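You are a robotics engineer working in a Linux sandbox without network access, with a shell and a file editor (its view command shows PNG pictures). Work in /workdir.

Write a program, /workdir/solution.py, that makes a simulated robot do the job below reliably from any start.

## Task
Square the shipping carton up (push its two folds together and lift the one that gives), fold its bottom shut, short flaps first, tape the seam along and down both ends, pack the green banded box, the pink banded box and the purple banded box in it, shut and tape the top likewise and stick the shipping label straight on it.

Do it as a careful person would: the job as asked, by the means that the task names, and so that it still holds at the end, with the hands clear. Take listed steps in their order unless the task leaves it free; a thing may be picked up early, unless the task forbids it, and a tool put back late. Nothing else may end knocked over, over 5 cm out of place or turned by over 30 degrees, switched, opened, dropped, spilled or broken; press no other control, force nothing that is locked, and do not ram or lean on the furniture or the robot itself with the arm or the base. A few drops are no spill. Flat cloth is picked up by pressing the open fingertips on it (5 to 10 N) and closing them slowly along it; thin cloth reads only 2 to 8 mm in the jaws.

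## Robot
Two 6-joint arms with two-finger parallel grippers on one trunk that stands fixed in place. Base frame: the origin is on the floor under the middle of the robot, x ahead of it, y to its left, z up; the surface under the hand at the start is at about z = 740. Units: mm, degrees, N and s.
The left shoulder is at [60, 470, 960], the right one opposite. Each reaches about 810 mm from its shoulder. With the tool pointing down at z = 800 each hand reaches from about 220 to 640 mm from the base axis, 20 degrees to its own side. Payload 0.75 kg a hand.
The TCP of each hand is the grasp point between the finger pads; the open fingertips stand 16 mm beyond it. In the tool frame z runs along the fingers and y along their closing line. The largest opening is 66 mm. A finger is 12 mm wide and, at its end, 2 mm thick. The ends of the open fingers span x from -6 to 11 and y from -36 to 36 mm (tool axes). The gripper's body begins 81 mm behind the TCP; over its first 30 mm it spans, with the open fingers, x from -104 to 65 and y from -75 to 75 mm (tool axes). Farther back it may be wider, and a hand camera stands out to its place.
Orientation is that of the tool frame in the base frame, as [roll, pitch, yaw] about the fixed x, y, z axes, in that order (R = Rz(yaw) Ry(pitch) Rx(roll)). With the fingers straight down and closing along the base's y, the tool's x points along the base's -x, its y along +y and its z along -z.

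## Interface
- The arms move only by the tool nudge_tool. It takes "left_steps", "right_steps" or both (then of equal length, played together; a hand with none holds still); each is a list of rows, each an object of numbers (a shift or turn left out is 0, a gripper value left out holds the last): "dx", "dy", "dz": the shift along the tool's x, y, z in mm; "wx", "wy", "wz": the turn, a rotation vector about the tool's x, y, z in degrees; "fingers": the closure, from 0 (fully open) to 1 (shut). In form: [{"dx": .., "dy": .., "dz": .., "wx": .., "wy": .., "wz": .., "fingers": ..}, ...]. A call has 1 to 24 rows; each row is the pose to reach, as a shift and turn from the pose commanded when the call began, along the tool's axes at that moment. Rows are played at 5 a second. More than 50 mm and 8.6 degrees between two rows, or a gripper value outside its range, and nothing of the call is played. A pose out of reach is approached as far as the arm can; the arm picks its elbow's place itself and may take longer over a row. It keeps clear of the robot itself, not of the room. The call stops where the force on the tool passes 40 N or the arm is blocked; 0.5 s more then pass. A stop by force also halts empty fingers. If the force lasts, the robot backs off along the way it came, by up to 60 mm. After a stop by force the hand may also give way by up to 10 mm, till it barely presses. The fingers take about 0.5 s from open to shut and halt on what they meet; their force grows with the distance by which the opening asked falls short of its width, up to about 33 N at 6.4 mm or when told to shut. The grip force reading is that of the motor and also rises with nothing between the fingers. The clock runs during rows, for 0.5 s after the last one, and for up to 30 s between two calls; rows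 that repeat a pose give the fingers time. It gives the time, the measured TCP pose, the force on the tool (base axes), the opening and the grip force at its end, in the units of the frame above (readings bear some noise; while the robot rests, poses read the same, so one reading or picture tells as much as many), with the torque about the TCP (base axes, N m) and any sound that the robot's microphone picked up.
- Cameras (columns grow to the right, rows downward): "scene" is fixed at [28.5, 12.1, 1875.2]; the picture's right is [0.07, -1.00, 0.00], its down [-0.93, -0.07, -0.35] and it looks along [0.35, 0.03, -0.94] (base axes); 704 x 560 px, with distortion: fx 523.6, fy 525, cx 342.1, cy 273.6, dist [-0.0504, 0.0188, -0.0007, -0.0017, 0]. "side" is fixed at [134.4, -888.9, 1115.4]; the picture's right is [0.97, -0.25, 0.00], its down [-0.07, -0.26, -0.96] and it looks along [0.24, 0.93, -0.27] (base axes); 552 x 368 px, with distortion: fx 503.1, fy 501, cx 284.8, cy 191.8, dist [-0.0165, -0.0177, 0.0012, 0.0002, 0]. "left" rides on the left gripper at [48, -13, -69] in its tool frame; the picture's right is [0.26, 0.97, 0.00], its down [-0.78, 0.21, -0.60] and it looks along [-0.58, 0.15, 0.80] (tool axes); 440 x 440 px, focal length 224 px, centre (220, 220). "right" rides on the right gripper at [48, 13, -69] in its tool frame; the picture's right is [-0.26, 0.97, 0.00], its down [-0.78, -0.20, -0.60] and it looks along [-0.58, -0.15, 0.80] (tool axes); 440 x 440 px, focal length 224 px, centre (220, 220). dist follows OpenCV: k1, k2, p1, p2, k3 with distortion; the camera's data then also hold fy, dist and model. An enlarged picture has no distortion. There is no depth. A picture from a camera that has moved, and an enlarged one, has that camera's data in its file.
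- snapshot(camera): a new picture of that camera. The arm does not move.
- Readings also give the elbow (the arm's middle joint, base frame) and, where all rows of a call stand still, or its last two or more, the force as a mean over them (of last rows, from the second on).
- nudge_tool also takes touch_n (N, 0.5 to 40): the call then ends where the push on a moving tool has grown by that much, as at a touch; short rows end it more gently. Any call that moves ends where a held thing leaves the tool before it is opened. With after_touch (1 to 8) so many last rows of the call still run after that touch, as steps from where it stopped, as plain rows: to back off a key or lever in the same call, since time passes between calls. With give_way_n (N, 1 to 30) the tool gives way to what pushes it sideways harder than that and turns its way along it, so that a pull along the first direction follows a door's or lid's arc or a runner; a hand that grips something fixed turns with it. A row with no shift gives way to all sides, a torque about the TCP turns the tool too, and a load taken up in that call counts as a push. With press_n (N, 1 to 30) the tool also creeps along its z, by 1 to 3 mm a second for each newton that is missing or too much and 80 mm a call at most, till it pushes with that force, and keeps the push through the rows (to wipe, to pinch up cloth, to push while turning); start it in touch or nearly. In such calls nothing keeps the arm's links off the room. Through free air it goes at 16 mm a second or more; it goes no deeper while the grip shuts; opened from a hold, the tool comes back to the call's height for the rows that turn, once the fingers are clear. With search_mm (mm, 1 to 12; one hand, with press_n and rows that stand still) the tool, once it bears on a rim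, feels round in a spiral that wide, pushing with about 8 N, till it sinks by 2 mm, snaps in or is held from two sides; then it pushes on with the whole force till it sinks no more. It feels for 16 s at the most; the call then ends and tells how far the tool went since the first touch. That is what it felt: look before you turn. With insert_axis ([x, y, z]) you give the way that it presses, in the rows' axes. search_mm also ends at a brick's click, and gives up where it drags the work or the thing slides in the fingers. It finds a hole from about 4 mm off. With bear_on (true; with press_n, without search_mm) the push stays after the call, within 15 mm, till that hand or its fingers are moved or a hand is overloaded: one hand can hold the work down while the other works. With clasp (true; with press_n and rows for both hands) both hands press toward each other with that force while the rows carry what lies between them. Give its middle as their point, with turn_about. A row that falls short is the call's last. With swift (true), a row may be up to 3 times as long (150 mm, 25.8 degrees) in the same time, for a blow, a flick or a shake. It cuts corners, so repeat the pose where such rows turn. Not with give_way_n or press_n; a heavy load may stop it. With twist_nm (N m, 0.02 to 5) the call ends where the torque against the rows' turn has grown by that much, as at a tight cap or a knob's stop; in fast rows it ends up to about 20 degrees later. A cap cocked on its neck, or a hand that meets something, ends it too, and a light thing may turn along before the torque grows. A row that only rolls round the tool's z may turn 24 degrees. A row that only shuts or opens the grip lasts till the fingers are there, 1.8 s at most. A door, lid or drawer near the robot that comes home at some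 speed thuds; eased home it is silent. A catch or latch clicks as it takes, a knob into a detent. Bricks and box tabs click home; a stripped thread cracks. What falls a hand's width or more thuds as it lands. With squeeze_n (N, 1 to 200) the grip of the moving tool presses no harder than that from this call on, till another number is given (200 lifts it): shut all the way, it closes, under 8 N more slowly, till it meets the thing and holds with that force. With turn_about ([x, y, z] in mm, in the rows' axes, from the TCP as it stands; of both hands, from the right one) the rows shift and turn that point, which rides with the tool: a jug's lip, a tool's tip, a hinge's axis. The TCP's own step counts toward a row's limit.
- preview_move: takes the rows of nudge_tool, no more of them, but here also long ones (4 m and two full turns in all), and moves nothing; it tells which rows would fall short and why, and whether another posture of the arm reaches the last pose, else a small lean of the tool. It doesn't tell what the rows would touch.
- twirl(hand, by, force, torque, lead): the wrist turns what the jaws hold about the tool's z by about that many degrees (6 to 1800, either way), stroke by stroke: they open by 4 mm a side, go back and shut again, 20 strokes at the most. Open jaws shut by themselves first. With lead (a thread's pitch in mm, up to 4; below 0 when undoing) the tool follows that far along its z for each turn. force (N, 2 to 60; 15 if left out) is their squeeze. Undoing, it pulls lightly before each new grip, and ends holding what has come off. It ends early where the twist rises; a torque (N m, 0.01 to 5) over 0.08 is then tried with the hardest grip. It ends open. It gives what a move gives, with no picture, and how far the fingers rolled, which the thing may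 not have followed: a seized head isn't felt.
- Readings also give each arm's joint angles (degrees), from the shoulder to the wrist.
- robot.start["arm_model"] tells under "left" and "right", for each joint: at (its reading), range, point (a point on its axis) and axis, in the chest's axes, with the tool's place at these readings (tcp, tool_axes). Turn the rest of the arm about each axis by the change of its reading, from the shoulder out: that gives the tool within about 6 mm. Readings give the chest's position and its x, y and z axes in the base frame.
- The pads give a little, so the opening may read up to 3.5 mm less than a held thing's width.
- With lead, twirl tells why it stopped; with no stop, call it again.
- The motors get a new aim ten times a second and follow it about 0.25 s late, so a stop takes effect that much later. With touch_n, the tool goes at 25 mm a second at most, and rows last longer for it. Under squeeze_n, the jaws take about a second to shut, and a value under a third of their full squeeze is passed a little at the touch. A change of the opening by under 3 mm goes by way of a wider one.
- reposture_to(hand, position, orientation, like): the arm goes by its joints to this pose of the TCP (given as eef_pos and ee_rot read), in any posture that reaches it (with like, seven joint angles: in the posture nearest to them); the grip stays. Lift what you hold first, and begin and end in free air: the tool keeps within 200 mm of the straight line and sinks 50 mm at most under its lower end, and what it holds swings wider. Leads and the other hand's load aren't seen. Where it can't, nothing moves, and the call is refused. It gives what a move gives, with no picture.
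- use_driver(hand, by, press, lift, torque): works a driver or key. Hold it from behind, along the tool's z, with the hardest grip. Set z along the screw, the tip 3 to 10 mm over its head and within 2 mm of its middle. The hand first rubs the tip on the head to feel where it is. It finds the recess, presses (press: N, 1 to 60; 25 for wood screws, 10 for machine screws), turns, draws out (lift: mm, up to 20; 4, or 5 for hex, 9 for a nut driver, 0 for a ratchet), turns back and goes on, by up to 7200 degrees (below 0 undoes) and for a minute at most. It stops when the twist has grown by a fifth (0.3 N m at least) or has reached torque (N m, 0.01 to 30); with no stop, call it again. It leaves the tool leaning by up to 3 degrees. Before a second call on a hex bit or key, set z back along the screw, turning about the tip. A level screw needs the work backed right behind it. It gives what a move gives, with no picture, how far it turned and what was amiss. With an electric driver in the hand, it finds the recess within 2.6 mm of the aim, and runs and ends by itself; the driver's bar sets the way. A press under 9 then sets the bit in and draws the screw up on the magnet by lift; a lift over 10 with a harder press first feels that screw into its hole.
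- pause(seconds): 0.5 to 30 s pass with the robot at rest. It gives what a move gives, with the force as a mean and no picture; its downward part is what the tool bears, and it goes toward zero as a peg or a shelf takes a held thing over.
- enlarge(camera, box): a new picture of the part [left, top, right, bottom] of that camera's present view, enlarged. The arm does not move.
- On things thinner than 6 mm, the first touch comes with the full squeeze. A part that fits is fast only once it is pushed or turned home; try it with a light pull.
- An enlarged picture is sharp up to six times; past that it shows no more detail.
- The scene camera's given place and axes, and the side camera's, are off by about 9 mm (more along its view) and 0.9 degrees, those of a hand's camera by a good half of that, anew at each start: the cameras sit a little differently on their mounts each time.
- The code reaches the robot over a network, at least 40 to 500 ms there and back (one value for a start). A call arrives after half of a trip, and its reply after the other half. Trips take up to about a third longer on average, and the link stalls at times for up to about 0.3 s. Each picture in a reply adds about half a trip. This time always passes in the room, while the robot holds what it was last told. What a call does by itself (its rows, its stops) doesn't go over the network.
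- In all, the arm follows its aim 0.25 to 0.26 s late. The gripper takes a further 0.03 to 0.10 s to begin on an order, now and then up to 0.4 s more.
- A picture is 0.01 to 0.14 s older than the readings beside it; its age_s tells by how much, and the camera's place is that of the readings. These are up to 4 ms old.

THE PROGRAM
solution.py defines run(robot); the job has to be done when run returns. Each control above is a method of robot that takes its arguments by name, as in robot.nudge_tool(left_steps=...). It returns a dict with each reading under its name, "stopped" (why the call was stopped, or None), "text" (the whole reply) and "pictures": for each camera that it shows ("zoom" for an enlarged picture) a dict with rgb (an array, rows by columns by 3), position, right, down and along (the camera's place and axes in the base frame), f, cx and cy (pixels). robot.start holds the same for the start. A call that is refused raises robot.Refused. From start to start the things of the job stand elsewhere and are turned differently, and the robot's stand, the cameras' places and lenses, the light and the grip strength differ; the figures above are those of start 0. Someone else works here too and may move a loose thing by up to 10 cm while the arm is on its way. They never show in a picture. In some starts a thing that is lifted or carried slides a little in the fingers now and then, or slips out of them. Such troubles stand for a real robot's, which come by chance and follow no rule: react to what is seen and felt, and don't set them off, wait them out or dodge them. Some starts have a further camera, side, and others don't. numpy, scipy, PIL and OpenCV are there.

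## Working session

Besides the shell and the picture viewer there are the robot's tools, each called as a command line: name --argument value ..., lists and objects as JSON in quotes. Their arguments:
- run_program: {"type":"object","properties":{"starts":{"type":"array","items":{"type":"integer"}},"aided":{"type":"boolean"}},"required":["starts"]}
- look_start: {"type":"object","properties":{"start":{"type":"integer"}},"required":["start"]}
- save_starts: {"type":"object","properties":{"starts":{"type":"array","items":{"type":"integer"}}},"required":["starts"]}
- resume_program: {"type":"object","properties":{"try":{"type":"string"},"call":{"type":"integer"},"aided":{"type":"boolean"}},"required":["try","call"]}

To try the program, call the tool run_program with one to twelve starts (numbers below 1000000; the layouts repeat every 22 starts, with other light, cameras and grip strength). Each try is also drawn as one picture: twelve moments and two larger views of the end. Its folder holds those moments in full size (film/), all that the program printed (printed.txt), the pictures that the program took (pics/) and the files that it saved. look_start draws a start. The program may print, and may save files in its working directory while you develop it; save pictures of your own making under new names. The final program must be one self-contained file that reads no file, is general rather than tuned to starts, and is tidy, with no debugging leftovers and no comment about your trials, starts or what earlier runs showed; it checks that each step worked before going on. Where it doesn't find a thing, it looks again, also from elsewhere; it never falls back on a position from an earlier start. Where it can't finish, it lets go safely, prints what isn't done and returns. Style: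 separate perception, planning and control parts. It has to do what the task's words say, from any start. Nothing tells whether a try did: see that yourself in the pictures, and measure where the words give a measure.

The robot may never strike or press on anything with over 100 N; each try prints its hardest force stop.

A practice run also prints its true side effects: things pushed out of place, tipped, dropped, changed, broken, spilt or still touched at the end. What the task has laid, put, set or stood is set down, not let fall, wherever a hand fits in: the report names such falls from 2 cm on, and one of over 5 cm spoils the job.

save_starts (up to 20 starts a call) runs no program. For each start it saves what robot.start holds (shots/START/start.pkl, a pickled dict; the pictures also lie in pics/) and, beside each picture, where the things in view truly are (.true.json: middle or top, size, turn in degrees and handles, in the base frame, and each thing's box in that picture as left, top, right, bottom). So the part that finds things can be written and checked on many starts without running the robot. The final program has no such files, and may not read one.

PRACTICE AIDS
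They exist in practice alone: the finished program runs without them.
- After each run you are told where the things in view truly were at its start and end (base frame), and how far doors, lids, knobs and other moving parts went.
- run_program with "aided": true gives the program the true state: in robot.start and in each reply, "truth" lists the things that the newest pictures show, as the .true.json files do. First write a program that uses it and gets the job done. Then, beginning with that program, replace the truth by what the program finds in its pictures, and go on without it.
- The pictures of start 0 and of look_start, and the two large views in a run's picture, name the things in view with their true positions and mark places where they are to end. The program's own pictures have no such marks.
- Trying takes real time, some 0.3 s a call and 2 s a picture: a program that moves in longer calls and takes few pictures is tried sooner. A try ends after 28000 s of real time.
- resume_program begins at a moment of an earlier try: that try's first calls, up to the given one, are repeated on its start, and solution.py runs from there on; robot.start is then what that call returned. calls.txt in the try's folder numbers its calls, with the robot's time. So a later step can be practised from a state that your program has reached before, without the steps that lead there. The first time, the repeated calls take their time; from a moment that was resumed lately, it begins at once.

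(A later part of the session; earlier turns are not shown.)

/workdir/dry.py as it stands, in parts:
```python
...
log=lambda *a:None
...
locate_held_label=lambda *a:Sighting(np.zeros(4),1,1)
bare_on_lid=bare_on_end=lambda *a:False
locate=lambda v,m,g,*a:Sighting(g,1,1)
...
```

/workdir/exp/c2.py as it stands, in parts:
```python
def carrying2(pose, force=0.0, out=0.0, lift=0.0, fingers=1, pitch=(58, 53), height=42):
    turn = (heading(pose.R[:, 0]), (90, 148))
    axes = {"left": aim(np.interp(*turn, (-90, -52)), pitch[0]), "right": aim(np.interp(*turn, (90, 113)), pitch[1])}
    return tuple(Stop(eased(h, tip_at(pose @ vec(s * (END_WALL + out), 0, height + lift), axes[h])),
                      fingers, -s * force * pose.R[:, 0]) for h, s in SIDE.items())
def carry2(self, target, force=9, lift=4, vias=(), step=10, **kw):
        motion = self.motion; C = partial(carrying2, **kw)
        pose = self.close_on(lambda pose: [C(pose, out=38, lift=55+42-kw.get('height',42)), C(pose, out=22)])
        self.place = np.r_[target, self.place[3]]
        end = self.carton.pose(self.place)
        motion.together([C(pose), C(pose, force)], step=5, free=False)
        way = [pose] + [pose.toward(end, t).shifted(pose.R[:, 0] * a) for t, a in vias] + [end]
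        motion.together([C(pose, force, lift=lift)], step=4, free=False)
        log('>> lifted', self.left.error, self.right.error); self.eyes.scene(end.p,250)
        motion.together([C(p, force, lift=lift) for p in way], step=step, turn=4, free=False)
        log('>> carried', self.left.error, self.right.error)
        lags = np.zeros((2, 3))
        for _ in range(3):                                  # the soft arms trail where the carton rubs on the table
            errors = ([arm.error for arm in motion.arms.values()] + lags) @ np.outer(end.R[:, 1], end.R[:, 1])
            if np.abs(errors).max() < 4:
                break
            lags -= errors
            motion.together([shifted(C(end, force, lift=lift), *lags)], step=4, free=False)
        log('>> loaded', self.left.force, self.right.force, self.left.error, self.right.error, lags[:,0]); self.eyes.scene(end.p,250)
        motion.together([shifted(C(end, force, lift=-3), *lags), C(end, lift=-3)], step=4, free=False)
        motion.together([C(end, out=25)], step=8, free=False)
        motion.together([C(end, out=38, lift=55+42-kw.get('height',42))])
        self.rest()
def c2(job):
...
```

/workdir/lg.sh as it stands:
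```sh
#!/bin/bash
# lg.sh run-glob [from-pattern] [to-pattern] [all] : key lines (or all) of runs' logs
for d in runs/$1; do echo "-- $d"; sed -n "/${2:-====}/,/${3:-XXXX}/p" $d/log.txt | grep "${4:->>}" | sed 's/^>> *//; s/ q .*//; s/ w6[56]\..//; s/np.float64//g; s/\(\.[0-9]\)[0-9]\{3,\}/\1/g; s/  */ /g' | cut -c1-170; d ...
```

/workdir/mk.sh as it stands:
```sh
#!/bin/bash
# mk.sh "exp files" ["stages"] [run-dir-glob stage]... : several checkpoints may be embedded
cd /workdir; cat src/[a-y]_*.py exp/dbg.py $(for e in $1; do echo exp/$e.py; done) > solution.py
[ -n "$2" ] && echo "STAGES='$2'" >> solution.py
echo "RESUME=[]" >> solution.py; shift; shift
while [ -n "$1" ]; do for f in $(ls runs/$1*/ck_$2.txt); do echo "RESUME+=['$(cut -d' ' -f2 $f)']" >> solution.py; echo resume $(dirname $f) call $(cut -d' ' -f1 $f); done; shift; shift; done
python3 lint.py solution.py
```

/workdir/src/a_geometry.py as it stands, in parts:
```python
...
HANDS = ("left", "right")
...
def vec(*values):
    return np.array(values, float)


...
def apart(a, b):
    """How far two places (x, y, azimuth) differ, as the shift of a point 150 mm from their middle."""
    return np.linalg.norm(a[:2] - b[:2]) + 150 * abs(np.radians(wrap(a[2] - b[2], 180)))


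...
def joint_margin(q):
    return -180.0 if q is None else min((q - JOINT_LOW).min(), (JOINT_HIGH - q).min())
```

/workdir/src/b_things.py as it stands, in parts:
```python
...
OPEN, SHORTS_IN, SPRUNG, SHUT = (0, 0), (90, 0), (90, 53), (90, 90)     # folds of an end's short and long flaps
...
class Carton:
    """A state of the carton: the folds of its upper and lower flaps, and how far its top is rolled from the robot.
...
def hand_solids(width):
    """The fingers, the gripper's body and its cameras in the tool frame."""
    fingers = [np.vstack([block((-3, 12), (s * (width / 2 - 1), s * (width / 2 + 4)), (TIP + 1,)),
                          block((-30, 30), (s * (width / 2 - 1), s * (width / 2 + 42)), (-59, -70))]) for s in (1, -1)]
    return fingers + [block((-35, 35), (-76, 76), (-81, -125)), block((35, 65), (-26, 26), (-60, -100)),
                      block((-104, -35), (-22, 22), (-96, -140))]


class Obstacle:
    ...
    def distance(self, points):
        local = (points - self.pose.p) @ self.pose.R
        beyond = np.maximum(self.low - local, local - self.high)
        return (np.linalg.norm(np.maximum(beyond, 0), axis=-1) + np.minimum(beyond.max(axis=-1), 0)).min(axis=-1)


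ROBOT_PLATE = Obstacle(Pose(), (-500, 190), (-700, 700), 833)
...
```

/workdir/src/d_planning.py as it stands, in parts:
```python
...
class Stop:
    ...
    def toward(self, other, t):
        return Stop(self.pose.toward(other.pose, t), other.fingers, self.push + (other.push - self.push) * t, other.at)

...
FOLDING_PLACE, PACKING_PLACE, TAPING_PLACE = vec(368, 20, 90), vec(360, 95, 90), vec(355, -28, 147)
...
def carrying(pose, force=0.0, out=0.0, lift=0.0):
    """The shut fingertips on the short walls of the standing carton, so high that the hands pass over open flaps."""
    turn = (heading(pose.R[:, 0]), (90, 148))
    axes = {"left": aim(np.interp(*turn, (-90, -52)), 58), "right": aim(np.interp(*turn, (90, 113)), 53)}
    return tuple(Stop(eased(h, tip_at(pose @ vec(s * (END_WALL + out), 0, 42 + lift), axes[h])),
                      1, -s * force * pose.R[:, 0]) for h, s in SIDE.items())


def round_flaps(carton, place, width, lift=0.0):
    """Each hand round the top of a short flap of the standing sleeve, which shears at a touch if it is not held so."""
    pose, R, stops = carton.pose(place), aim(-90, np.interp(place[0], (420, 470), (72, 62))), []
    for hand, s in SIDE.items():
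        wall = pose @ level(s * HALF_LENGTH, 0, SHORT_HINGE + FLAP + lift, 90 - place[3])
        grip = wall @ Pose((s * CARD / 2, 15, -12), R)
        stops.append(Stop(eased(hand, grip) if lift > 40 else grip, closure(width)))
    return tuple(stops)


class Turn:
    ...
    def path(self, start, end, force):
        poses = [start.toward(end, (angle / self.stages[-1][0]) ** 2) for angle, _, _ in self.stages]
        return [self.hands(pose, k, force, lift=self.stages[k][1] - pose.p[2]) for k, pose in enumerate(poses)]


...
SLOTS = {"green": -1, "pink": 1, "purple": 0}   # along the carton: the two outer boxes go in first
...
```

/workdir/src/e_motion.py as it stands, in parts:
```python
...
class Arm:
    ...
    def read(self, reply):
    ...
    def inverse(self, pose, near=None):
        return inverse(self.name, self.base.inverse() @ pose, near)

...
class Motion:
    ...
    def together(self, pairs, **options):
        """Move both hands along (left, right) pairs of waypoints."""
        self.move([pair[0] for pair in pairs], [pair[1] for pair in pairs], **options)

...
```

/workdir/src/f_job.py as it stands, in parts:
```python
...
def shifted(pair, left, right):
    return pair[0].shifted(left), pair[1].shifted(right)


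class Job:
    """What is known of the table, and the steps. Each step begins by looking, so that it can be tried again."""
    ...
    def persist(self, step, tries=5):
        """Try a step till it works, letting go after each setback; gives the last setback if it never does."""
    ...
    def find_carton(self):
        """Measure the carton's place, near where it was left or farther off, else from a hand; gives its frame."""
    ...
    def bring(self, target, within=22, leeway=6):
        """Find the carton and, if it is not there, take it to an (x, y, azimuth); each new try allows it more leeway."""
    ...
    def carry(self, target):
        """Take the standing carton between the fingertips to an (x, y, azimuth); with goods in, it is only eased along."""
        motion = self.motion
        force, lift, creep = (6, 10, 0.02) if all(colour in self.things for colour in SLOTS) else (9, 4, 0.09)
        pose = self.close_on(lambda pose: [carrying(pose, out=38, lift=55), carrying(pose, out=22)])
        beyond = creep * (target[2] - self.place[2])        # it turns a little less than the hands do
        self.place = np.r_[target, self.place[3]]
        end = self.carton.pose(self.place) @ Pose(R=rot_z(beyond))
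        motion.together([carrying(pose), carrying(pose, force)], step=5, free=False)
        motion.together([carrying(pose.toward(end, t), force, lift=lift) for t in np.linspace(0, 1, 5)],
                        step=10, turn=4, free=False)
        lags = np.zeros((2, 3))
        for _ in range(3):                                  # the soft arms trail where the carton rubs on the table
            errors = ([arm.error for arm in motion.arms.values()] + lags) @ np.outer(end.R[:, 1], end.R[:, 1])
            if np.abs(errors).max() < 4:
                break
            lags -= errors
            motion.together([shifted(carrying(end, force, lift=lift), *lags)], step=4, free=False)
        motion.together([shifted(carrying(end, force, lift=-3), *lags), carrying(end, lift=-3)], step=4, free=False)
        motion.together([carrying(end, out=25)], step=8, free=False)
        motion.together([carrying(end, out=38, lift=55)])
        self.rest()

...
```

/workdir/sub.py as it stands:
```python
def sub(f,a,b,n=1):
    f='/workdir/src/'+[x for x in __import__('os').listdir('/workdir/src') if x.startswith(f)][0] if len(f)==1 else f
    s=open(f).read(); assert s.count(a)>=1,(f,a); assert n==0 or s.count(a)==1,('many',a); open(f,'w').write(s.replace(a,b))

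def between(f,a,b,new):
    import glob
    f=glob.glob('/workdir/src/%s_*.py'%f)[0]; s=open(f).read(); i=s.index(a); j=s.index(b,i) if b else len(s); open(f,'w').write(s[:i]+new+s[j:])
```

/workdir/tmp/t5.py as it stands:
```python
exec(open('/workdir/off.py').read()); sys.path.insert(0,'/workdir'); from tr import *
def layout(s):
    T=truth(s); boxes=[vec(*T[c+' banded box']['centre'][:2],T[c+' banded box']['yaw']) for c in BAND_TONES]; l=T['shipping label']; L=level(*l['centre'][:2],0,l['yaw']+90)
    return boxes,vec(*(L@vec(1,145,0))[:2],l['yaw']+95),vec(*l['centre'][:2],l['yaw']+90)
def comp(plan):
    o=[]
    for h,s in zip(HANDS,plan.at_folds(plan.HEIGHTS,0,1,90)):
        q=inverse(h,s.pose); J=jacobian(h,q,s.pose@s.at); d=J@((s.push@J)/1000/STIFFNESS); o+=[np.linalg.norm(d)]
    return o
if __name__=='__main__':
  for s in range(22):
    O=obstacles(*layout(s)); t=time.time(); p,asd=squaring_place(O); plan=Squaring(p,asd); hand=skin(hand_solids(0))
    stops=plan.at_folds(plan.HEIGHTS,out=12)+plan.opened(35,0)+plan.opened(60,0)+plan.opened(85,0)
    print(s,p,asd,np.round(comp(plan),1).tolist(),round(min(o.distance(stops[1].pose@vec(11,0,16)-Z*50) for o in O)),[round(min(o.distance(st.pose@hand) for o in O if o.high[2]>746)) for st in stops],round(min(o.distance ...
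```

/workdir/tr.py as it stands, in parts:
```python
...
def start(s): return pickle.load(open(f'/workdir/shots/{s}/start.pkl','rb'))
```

```bash
cd /workdir && ./lg.sh '083_start205' '==== c2' XXXX 'RESULT\|lifted\|carried\|loaded\|true' | cut -c1-120 | head -80
```

```text
-- runs/083_start205
#341 true [360.9 88.3 806.2] az 90.4 up [ 0 0 100] th 92 leB=90
#343 true [361. 88.2 806.1] az 90.4 up [ 0 0 100] th 92 leB=90 riB=90
lifted [2.8 2.1 0.1] [-0. -1.6 -3.3]
#347 true [361. 88.1 806.2] az 90.4 up [ 0 0 100] th 92 frB=90 leB=90 riB=90
carried [-0.2 -0.2 -0.1] [ 1.4 -3.2 -1.4]
loaded [-9.1 13. 1.3] [-10.4 -21. 2. ] [-0.2 -0.2 -0.1] [ 1.4 -3.2 -1.4] [0. 0.]
#349 true [362.3 89. 806.2] az 90.9 up [ 0 0 100] th 92 frB=90 leB=90 riB=90
#354 true [362.4 89.4 806.2] az 91.1 up [ 0 0 100] th 92 leB=90
#355 true [362.4 89.4 806.2] az 91.1 up [ 0 0 100] th 92 leB=90
RESULT now wanted [42.8 2.7 -1. ] left [-41.2 -0.9 1.8]
#357 true [362.4 89.5 806.1] az 91.1 up [ 0 0 100] th 92 leB=90 riB=90
lifted [ 4.1 2.2 -1.5] [ 3.9 -1.3 -5.4]
#361 true [362.4 89.5 806.2] az 91.1 up [ 0 0 100] th 92 frB=90 leB=90 riB=90
carried [2.1 0.7 0.8] [ 7.8 -2.5 -4.4]
loaded [11.3 7.2 -4. ] [11.5 -2. -4.6] [ 2.2 0.9 -0.8] [10.1 -2.3 -3.3] [-2.1 -7.8]
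#364 true [362.4 89.5 806.2] az 91.1 up [ 0 0 100] th 92 frB=90 leB=90 riB=90
#369 true [362.3 89.8 806.2] az 91.1 up [ 0 0 100] th 92 leB=90
RESULT now wanted [ 1.2 0.9 -1.8] left [-1.4 -1.1 1.8]
#371 true [362.5 89.8 806.1] az 91.2 up [ 0 0 100] th 92 leB=90 riB=90
lifted [ 1.7 2. -2. ] [ 0.4 -1.2 -4.2]
#378 true [362.4 89.6 806.2] az 91.1 up [ 0 0 100] th 92 frB=90 leB=90 riB=90
carried [-0.9 0.7 -0.8] [ 1.6 -2.6 1. ]
loaded [-8.8 13. 0.2] [ -9.1 -20.7 1.7] [-0.9 0.7 -0.8] [ 1.6 -2.6 1. ] [0. 0.]
#380 true [362.5 89.5 806.2] az 91.2 up [ 0 0 100] th 92 frB=90 leB=90 riB=90
#385 true [362.4 90.1 806.2] az 91.2 up [ 0 0 100] th 92 leB=90
#386 true [362.4 90.1 806.2] az 91.2 up [ 0 0 100] th 92 leB=90
RESULT lift14 wanted [41.4 1.1 -1.8] left [-41.1 -0.9 2. ]
#388 true [362.5 90. 806.1] az 91.3 up [ 0 0 100] th 92 leB=90 riB=90
lifted [ 3.3 2.3 -1.4] [ 1.5 -1.5 -6.8]
#393 true [362.5 89.7 806.2] az 91.3 up [ 0 0 100] th 92 frB=90 leB=90 riB=90
carried [1.4 1.2 1. ] [ 6.6 -2.5 -3.5]
loaded [ 8.3 8.8 -0.9] [12.4 -1.5 -4.5] [3.9 0.9 1. ] [ 8.2 -2.6 -3.6] [-1.4 -6.6]
#396 true [362.5 89.7 806.2] az 91.3 up [ 0 0 100] th 92 frB=90 leB=90 riB=90
#401 true [362.4 89.6 806.2] az 91.2 up [ 0 0 100] th 92 leB=90
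RESULT lift14 wanted [ 1.1 0.9 -2. ] left [-1.4 -1.2 2. ]
#403 true [362.5 89.7 806.1] az 91.3 up [ 0 0 100] th 92 leB=90 riB=90
lifted [ 1.1 2.3 -0.3] [ 1.2 -1.3 -2.2]
#410 true [362.5 89.7 806.2] az 91.3 up [ 0 0 100] th 92 frB=90 leB=90 riB=90
carried [-0.9 -2.8 0.6] [ 8.1 -5.8 1.3]
loaded [-8.9 12.7 1.8] [12.9 -2.4 -4.8] [-1.6 -2.7 0.2] [11.2 -6.1 -3. ] [ 0.9 -8.1]
#413 true [381.6 84.4 806.2] az 94.9 up [ 0 0 100] th 92 frB=90 leB=90 riB=90
#418 true [381.5 86.5 806.2] az 95.0 up [ 0 0 100] th 92 leB=90
RESULT dog wanted [41.4 1.2 -2. ] left [-22. -4.1 5.7]
#420 true [381.5 86.5 806.1] az 95.0 up [ 0 0 100] th 92 leB=90 riB=90
lifted [ 2.1 2.4 -1.2] [ 1.8 -1.2 -4.9]
#424 true [381.5 86.5 806.2] az 95.0 up [ 0 0 100] th 92 frB=90 leB=90 riB=90
carried [-2.4 -2.3 -1.7] [11.5 -5.7 0.4]
loaded [-8.3 12.7 1. ] [11.6 -2.6 -3.8] [-1.3 -1.8 0.9] [12.7 -5.8 -1.9] [ 2.4 -11.5]
#427 true [376.2 86.6 806.2] az 93.8 up [ 0 0 100] th 92 baB=90 leB=90 riB=90
#432 true [376.1 88.5 806.2] az 93.7 up [ 0 0 100] th 92 leB=90
RESULT dog wanted [-18. 4.1 -5.7] left [12.2 -2. 4.2]
#434 true [376. 88.5 806.1] az 93.7 up [ 0 0 100] th 92 leB=90 riB=90
lifted [ 1.9 1.8 -2.9] [-3.6 -1.9 -4.8]
#438 true [376.3 88.5 806.2] az 93.5 up [ 0 0 100] th 92 frB=90 leB=90 riB=90
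carried [-1.1 0.7 -0.9] [-3.3 -2.4 -1.2]
loaded [-10. 16.7 1.2] [-10.8 -22.8 1.1] [-1.1 0.7 -0.9] [-3.3 -2.4 -1.2] [0. 0.]
#440 true [376.3 88.5 806.2] az 93.5 up [ 0 0 100] th 92 frB=90 leB=90 riB=90
#445 true [376.2 88.5 806.2] az 93.7 up [ 0 0 100] th 92 leB=90
RESULT f12l14 wanted [27.8 2. -4.2] left [-27.7 -2.2 4.3]
#447 true [376.1 88.5 806.1] az 93.7 up [ 0 0 100] th 92 leB=90 riB=90
lifted [ 2.2 1.5 -2.1] [-1.9 -2.1 -5.7]
#454 true [376. 87.6 806.2] az 93.8 up [ 0 0 100] th 92 frB=90 leB=90 riB=90
carried [ 1.4 -1.4 0.3] [ 8.9 -4.4 -1. ]
loaded [10.4 9.5 -2.9] [11.6 -2.5 -3.5] [ 0.8 -1.5 -0.4] [ 9.9 -4.7 -1.8] [-1.4 -8.9]
#457 true [375.9 87.6 806.2] az 93.8 up [ 0 0 100] th 92 baB=90 leB=90 riB=90
#462 true [375.9 87.5 806.2] az 93.7 up [ 0 0 100] th 92 leB=90
RESULT f12l14 wanted [-12.3 2.2 -4.3] left [12.1 -3. 4.4]
#464 true [376. 87.5 806.1] az 93.8 up [ 0 0 100] th 92 leB=90 riB=90
lifted [ 0.6 2.4 -2.1] [ 0.9 -1.4 -4.1]
#471 true [376. 87.5 806.2] az 93.8 up [ 0 0 100] th 92 frB=90 leB=90 riB=90
carried [-0.7 0.6 -0.6] [ 2.9 -2.7 1. ]
loaded [-10.5 13. 0.9] [-10.3 -21. 0.4] [-0.7 0.6 -0.6] [ 2.9 -2.7 1. ] [0. 0.]
#473 true [376.7 88.5 806.2] az 92.9 up [ 0 0 100] th 92 frB=90 leB=90 riB=90
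#478 true [376.6 88.4 806.2] az 92.9 up [ 0 0 100] th 92 leB=90
RESULT open wanted [27.9 3. -4.4] left [-27. -2. 3.6]
#480 true [376.7 88.5 806.1] az 92.9 up [ 0 0 100] th 92 leB=90 riB=90
lifted [ 1.3 1.8 -2.4] [-1.7 -1.7 -5.1]
#486 true [376.5 88.5 806.2] az 93.0 up [ 0 0 100] th 92 frB=90 leB=90 riB=90
carried [ 1.5 0.1 -1. ] [ 7.8 -4. -0.8]
```

```bash
cd /workdir; sed -n 60,120p dry.py; cp src/d_planning.py tmp/d_keep.py; time python3 dry.py > tmp/dry_a.txt 2>&1; grep -c . tmp/dry_a.txt; grep -i "carry\|Trouble" tmp/dry_a.txt | cut -c1-200 | head -30
```

```text
            note('hands',cKDTree(P['left']).query(P['right'])[0].min(),12)
            note('arms',min(cKDTree(np.vstack([P[h],F[h]])).query(F[o])[0].min() for h,o in(HANDS,HANDS[::-1])),65)
            for h in rows:
                Q=P[h]
                if h=='right' and job.gun_grip is not None:
                    G=m.right.pose@job.gun_grip.inverse(); Gp=G@np.vstack([dense(GUN_SOLIDS[:1],2),GUN_SOLIDS[1],drum(ROLLER,13,(4,54))]); Q=np.vstack([Q,Gp]) if free else Q
                    note('gun-left',cKDTree(P['left']).query(Gp)[0].min(),10); note('gun-plate',ROBOT_PLATE.distance(Gp),8)
                if job.held_box and h=='left' and free: Q=np.vstack([Q,m.left.pose@job.held_box[1].inverse()@dense([block((-73,73),(-28,28),(0,108))],3)])
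                for nm,o in zip(names,O): note(h[0]+' '+nm,min(o.distance(Q),o.distance(F[h])-35),5 if o.high[2]>746 else 0)
                if len(C): note(h[0]+' carton',min(min(boxdist(Q,c),boxdist(F[h],c)-35) for c in C),6)
                note(h[0]+' wall',620-Q[:,1].max(),0); note(h[0]+' table',Q[:,2].min()-TABLE,-1)
        return True
    m.play=play; m.settle=lambda *a:None; m.wait=lambda s:None; m.reply=dict(m.reply)
    def grip(h,f):
        a=m.arms[h]; a.width=66*(1-f)
        if f==1 and 'seal' in NOW[0]: a.width=22
        if f==1 and NOW[0] in SLOTS: a.width=54
        return a.width
    m.grip=grip
    def sight(*a):
        if job.place[3]>80: job.place[3]=90
        return Sighting(job.place,1,1)
    job.sight_carton=sight; job.eyes.hand=job.eyes.scene=lambda *a:None; job.check_box=lambda:True; job.check_gun=lambda:None; globals()["confirm_carton"]=sight
    globals()['locate_thing']=lambda v,n,*a:Sighting(job.things[n],1,1)
    for k in DRY: setattr(job,k,partial(DRY[k],job))
    def raise_fold(plan,w): m.together([plan.at_folds(w,9),plan.at_folds(w,0),plan.at_folds(w,0,12,70)],step=10,free=False); return 'open'
    job.raise_fold=raise_fold; NOW[0]='start'; m.travel(0,**REST); m.travel(0,**TUCKED); m.travel(0,**REST); S=stages(job)
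    for f in todo:
        NOW[0]=f
        if kick and kick[0]==f:
            new=job.place+kick[1]; rim=np.vstack(job.carton.model(new))*[1,1,0]+[0,0,741]; rim=dense([x*[1,1,0]+[0,0,741] for x in job.carton.model(new)],2)
            if min(o.distance(rim) for o in obstacles(job.things))<0: return {}
            job.place=new; worst.clear()
        try: S[f]()
        except Trouble as e: worst[(f,'TROUBLE '+str(e)[:26])]=(0,str(e)[26:]+' '+[t.name+':'+SRC[t.lineno-1].strip()[:50] for t in __import__('traceback').extract_tb(e.__traceback__) if t.name in Job.__dict__ and t.name not in('close_on','roll')][-1]); break
        if kick and kick[0]==f: break
    return worst
DRY={}
SRC=''.join(open(f).read() for f in sorted(glob.glob('/workdir/src/[a-y]_*.py'))).split('\n')
if os.environ.get("TP"): TAPING_PLACE=vec(*map(float,os.environ["TP"].split()))
def one(s):
    k=os.environ.get('KICK'); kick=None
    if k: a=s*137.5; kick=(k,vec(100*cos(a),100*sin(a),0,0))
    return dry(s%22,ALL.split()[2:-1][:int(os.environ.get('N',99))],kick)
if __name__=='__main__':
    import multiprocessing as mp
    L=[int(a) for a in sys.argv[1:]] or range(22); A={}
    for s,w in zip(L,mp.Pool(2).map(one,L,1)):
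        for k,v in w.items(): A.setdefault(k,[]).append((round(v[0]),s,v[1]))
    order=['start']+ALL.split()
    for k in sorted(A,key=lambda k:(order.index(k[0]),k[1])): v=sorted(A[k]); print(*k,'n%d'%len(v),' '.join('%d@%d'%x[:2] for x in v[:4]),'|',v[0][2])
28
real	1m8.033s
user	2m11.899s
sys	0m2.221s
```

```bash
cd /workdir && cat tmp/dry_a.txt | cut -c1-170; for P in "44 44 42 1" "44 44 42 0.45"; do set -- $P; cp tmp/d_keep.py src/d_planning.py; sed -i "s/(-90, -52)), 58)/(-90, -52)), $1)/; s/(90, 113)), 53)/(90, 113)), $2)/; s/0, 42 + lift/0, $3 + lift/; s/^                      1, -s \* force \* pose.R\[:, 0\]) for h/                      $4, -s * force * pose.R[:, 0]) for h/" src/d_planning.py; echo "=== $P"; python3 dry.py > tmp/dry_b.txt 2>&1; diff tmp/dry_a.txt tmp/dry_b.txt | grep '^>' | cut -c1-190; done; cp tmp/d_keep.py src/d_planning.py
```

```text
multiprocessing.pool.RemoteTraceback: 
"""
Traceback (most recent call last):
  File "/workdir/dry.py", line 103, in one
    return dry(s%22,ALL.split()[2:-1][:int(os.environ.get('N',99))],kick)
  File "/workdir/dry.py", line 93, in dry
    try: S[f]()
         ~~~~^^
  File "<string>", line 2026, in pack
  File "<string>", line 625, in box_stands_at
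AttributeError: 'NoneType' object has no attribute 'tint'
"""

The above exception was the direct cause of the following exception:

Traceback (most recent call last):
  File "/workdir/dry.py", line 107, in <module>
    for s,w in zip(L,mp.Pool(2).map(one,L,1)):
                     ~~~~~~~~~~~~~~^^^^^^^^^
AttributeError: 'NoneType' object has no attribute 'tint'
=== 44 44 42 1
=== 44 44 42 0.45
```

```bash
cd /workdir && sed -i 's/^bare_on_lid=bare_on_end=lambda \*a:False/&\nbox_stands_at=lambda *a:True/' dry.py; python3 dry.py > tmp/dry_a.txt 2>&1; cat tmp/dry_a.txt | cut -c1-170; for P in "44 44 42 1" "44 44 42 0.45"; do set -- $P; cp tmp/d_keep.py src/d_planning.py; sed -i "s/(-90, -52)), 58)/(-90, -52)), $1)/; s/(90, 113)), 53)/(90, 113)), $2)/; s/0, 42 + lift/0, $3 + lift/; s/^                      1, -s \* force \* pose.R\[:, 0\]) for h/                      $4, -s * force * pose.R[:, 0]) for h/" src/d_planning.py; echo "=== $P"; python3 dry.py > tmp/dry_b.txt 2>&1; diff tmp/dry_a.txt tmp/dry_b.txt | grep '^>' | cut -c1-190; done; cp tmp/d_keep.py src/d_planning.py
```

```text
start r slack n9 2@4 4@3 6@7 6@14 | 
square l box n3 0@8 0@20 4@3 | open_sleeve: outcome = self.raise_fold(plan, wanted)
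square r board n2 -3@8 -1@3 | open_sleeve: outcome = self.raise_fold(plan, wanted)
square r gun n1 4@17 | open_sleeve: met = motion.bear(**named(plan.beside_folds(8)))
bottom l carton n22 5@0 5@1 5@2 5@3 | crease_longs: motion.together([shifted(clear, along * 150 + Z * 30, along 
bottom r carton n22 5@0 5@1 5@2 5@3 | crease_longs: motion.together([shifted(clear, along * 150 + Z * 30, along 
seal r carton n22 1@0 1@1 1@2 1@3 | tape: motion.move(right=lid.roller(-104, 12), step=4, turn=4)
seal r plate n5 1@5 1@10 3@8 3@20 | put_gun_back: motion.move(right=[pivot[0].shifted(Z * -2)] * 2, free=False
seal r q5 n3 8@20 10@10 12@1 | take_gun: motion.move(right=(gun @ GUN_GRIP).shifted(Z * 50))
green l carton n22 -2@0 -2@1 -2@2 -2@3 | lower_box: motion.move(left=[back, back.shifted(Z * 120)], step=12)
pink l carton n22 -2@0 -2@1 -2@2 -2@3 | lower_box: motion.move(left=[back, back.shifted(Z * 120)], step=12)
purple l carton n22 -2@0 -2@1 -2@2 -2@3 | lower_box: motion.move(left=[back, back.shifted(Z * 120)], step=12)
purple l slack n1 19@0 | take_box: motion.move(left=grasp.shifted((Z - grasp.R @ Y * grasp.R[2,
purple l wall n1 -5@19 | take_box: motion.move(left=grasp, step=8)
top l carton n22 -1@0 -1@1 -1@2 -1@3 | crease_longs: motion.together([shifted(clear, along * 150 + Z * 30, along 
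top r carton n22 -1@0 -1@1 -1@2 -1@3 | crease_longs: motion.together([shifted(clear, along * 150 + Z * 30, along 
seal2 gun-plate n22 7@0 7@1 7@2 7@3 | leave_seam: self.roll(off, swung(rolling(pose, self.gun_grip, x, 120, np
seal2 l q5 n22 13@0 13@1 13@2 13@3 | carry: motion.together([carrying(pose.toward(end, t), force, lift=l
seal2 r carton n22 1@0 1@1 1@2 1@3 | tape: motion.move(right=lid.roller(-104, 12), step=4, turn=4)
seal2 r plate n5 1@5 1@10 3@8 3@20 | put_gun_back: motion.move(right=[pivot[0].shifted(Z * -2)] * 2, free=False
seal2 r q5 n3 8@20 10@10 12@1 | take_gun: motion.move(right=(gun @ GUN_GRIP).shifted(Z * 50))
label r plate n6 2@5 2@13 4@3 4@7 | take_label: motion.move(right=before)
=== 44 44 42 1
> seal l q5 n22 9@0 9@1 9@2 9@3 | carry: motion.together([carrying(pose.toward(end, t), force, lift=l
> flip l q5 n22 9@0 9@1 9@2 9@3 | carry: motion.together([carrying(pose.toward(end, t), force, lift=l
> green l box n7 -3@3 -3@8 -3@9 -3@20 | carry: motion.together([shifted(carrying(end, force, lift=-3), *lag
> seal2 TROUBLE the left arm cannot reach  n22 0@0 0@1 0@2 0@3 | [264. 106. 863.] carry:motion.together([carrying(pose.toward(end, t), for
=== 44 44 42 0.45
> seal l q5 n22 9@0 9@1 9@2 9@3 | carry: motion.together([carrying(pose.toward(end, t), force, lift=l
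> flip l q5 n22 9@0 9@1 9@2 9@3 | carry: motion.together([carrying(pose.toward(end, t), force, lift=l
> green l box n7 -3@3 -3@8 -3@9 -3@20 | carry: motion.together([shifted(carrying(end, force, lift=-3), *lag
> seal2 TROUBLE the left arm cannot reach  n22 0@0 0@1 0@2 0@3 | [264. 106. 863.] carry:motion.together([carrying(pose.toward(end, t), for
```

```bash
cd /workdir && cat > tmp/q.py <<'E'
import sys; sys.path.insert(0,'/workdir')
from off import *
exec(open('exp/c2.py').read())
for place in [(360,95,90),(400,95,90),(450,95,90),(300,95,90),(360,60,105),(357,30,120),(355,0,135),(355,-28,140),(355,-28,147),(355,-28,155),(370,-8,147),(340,-48,147),(385,-50,147)]:
    pose=Carton(OPEN,SHUT).pose((*place,90)); o=[]
    for pitch in ((58,53),(44,44)):
        for h,s in zip(HANDS,carrying2(pose,pitch=pitch)):
            q=inverse(h,s.pose); P=s.pose@np.vstack(hand_solids(0)); P2=carrying2(pose,pitch=pitch,out=38)[HANDS.index(h)].pose@np.vstack(hand_solids(0))
            o.append('%s q5 %3.0f q4 %4.0f m %3.0f pl %3.0f'%(h[0],q[4],q[3],joint_margin(q),min(ROBOT_PLATE.distance(P),ROBOT_PLATE.distance(P2))))
    print(place,' | '.join(o))
E
python3 tmp/q.py
```

```text
(360, 95, 90) l q5  41 q4   47 m  54 pl 123 | r q5  35 q4   47 m  43 pl 118 | l q5  47 q4   70 m  48 pl 110 | r q5  34 q4   71 m  43 pl 110
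(400, 95, 90) l q5  45 q4   44 m  54 pl 156 | r q5  39 q4   45 m  38 pl 152 | l q5  49 q4   66 m  51 pl 146 | r q5  38 q4   65 m  38 pl 146
(450, 95, 90) l q5  49 q4   41 m  47 pl 200 | r q5  46 q4   41 m  32 pl 197 | l q5  53 q4   61 m  44 pl 193 | r q5  43 q4   59 m  32 pl 193
(300, 95, 90) l q5  36 q4   52 m  43 pl  86 | r q5  28 q4   52 m  49 pl  79 | l q5  43 q4   77 m  38 pl  67 | r q5  28 q4   81 m  48 pl  67
(360, 60, 105) l q5  29 q4   50 m  49 pl  88 | r q5  43 q4   47 m  41 pl 153 | l q5  34 q4   89 m  42 pl  68 | r q5  44 q4   64 m  40 pl 148
(357, 30, 120) l q5  17 q4   42 m  47 pl  54 | r q5  52 q4   45 m  37 pl 187 | l q5  20 q4  119 m  36 pl  35 | r q5  53 q4   58 m  36 pl 184
(355, 0, 135) l q5  12 q4   -3 m  52 pl  43 | r q5  60 q4   42 m  32 pl 219 | l q5  12 q4 -174 m  -0 pl  21 | r q5  61 q4   54 m  31 pl 217
(355, -28, 140) l q5  16 q4  -19 m  56 pl  33 | r q5  63 q4   42 m  32 pl 229 | l q5  11 q4 -137 m  30 pl  21 | r q5  65 q4   52 m  31 pl 228
(355, -28, 147) l q5  19 q4  -29 m  54 pl  21 | r q5  67 q4   41 m  29 pl 240 | l q5  15 q4 -113 m  48 pl  21 | r q5  68 q4   51 m  27 pl 242
(355, -28, 155) l q5  21 q4  -31 m  53 pl  12 | r q5  68 q4   40 m  25 pl 247 | l q5  17 q4 -104 m  53 pl  12 | r q5  70 q4   50 m  24 pl 250
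(370, -8, 147) l q5  17 q4  -26 m  56 pl  36 | r q5  69 q4   40 m  24 pl 253 | l q5  14 q4 -124 m  39 pl  21 | r q5  70 q4   50 m  23 pl 256
(340, -48, 147) l q5  22 q4  -31 m  52 pl   9 | r q5  64 q4   42 m  33 pl 227 | l q5  17 q4 -103 m  53 pl   8 | r q5  67 q4   51 m  31 pl 228
(385, -50, 147) l q5  21 q4  -22 m  50 pl  45 | r q5  71 q4   39 m  25 pl 266 | l q5  12 q4 -107 m  51 pl  21 | r q5  73 q4   49 m  23 pl 269
```

```bash
cd /workdir && cat > tmp/e3.py <<'E'
from sub import sub
sub('d','''def round_flaps(carton''','''def tacking(start, end):
    """How far to the right a loaded carton detours: it follows the fingertips sideways only while it slides lengthwise."""
    along, across, _ = np.abs(start.R.T @ (end.p - start.p))
    return np.clip(2.5 * across - along, 0, 70) * (across > 18)


def round_flaps(carton''')
sub('f','''        motion = self.motion
        force, lift, creep = (6, 10, 0.02) if all(colour in self.things for colour in SLOTS) else (9, 4, 0.09)
''','''        motion, loaded = self.motion, any(colour not in self.things for colour in SLOTS)
        force, lift, creep = (9, 4, 0.09) if loaded else (6, 10, 0.02)
''')
sub('f','''        motion.together([carrying(pose), carrying(pose, force)], step=5, free=False)
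        motion.together([carrying(pose.toward(end, t), force, lift=lift) for t in np.linspace(0, 1, 5)],
                        step=10, turn=4, free=False)
''','''        detour = pose.R @ X * -tacking(pose, end) * loaded
        way = [pose.toward(end, t).shifted(detour * 2 * min(t, 1 - t)) for t in np.linspace(0, 1, 5)]
        motion.together([carrying(pose), carrying(pose, force)], step=5, free=False)
        motion.together([carrying(frame, force, lift=lift) for frame in way], step=10, turn=4, free=False)
''')
E
PYTHONPATH=. python3 tmp/e3.py
cat > exp/c3.py <<'E'
_carry=Job.carry
def carry_(s,t):
    b=s.place[:3].copy(); _carry(s,t); s.find_carton(); log('>> RESULT wanted',t-b,'left',s.place[:3]-t,'%.0f'%apart(s.place,t))
Job.carry=carry_
def shove(job,d):
    log('>> RESULT shove',d); job.find_carton(); t=job.place[:3]+d
    job.persist(lambda:job.bring(t,22,6),2)
    log('>> RESULT shoved')
def c3(job): shove(job,vec(70,0,0))
def c4(job): job.bring(TAPING_PLACE,13,17); shove(job,vec(30,45,0))
E
./mk.sh "c3" "calibrate stock square stand bottom seal flip green pink c3 purple c3 top c4 seal2 label"; for k in pink top seal2; do echo KICK $k; KICK=$k python3 dry.py | grep -i "carry\|trouble" | cut -c1-200; done
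```

```text
KICK pink
KICK top
KICK seal2
seal2 l q5 n6 11@1 11@6 11@14 11@19 | carry: motion.together([carrying(frame, force, lift=lift) for frame
```

```bash
cd /workdir; tail -3 solution.py; grep -c tacking solution.py; ls runs | tail -3
```

```text
def c4(job): job.bring(TAPING_PLACE,13,17); shove(job,vec(30,45,0))
STAGES='calibrate stock square stand bottom seal flip green pink c3 purple c3 top c4 seal2 label'
RESUME=[]
2
083_start212
083_start213
083_start214
```

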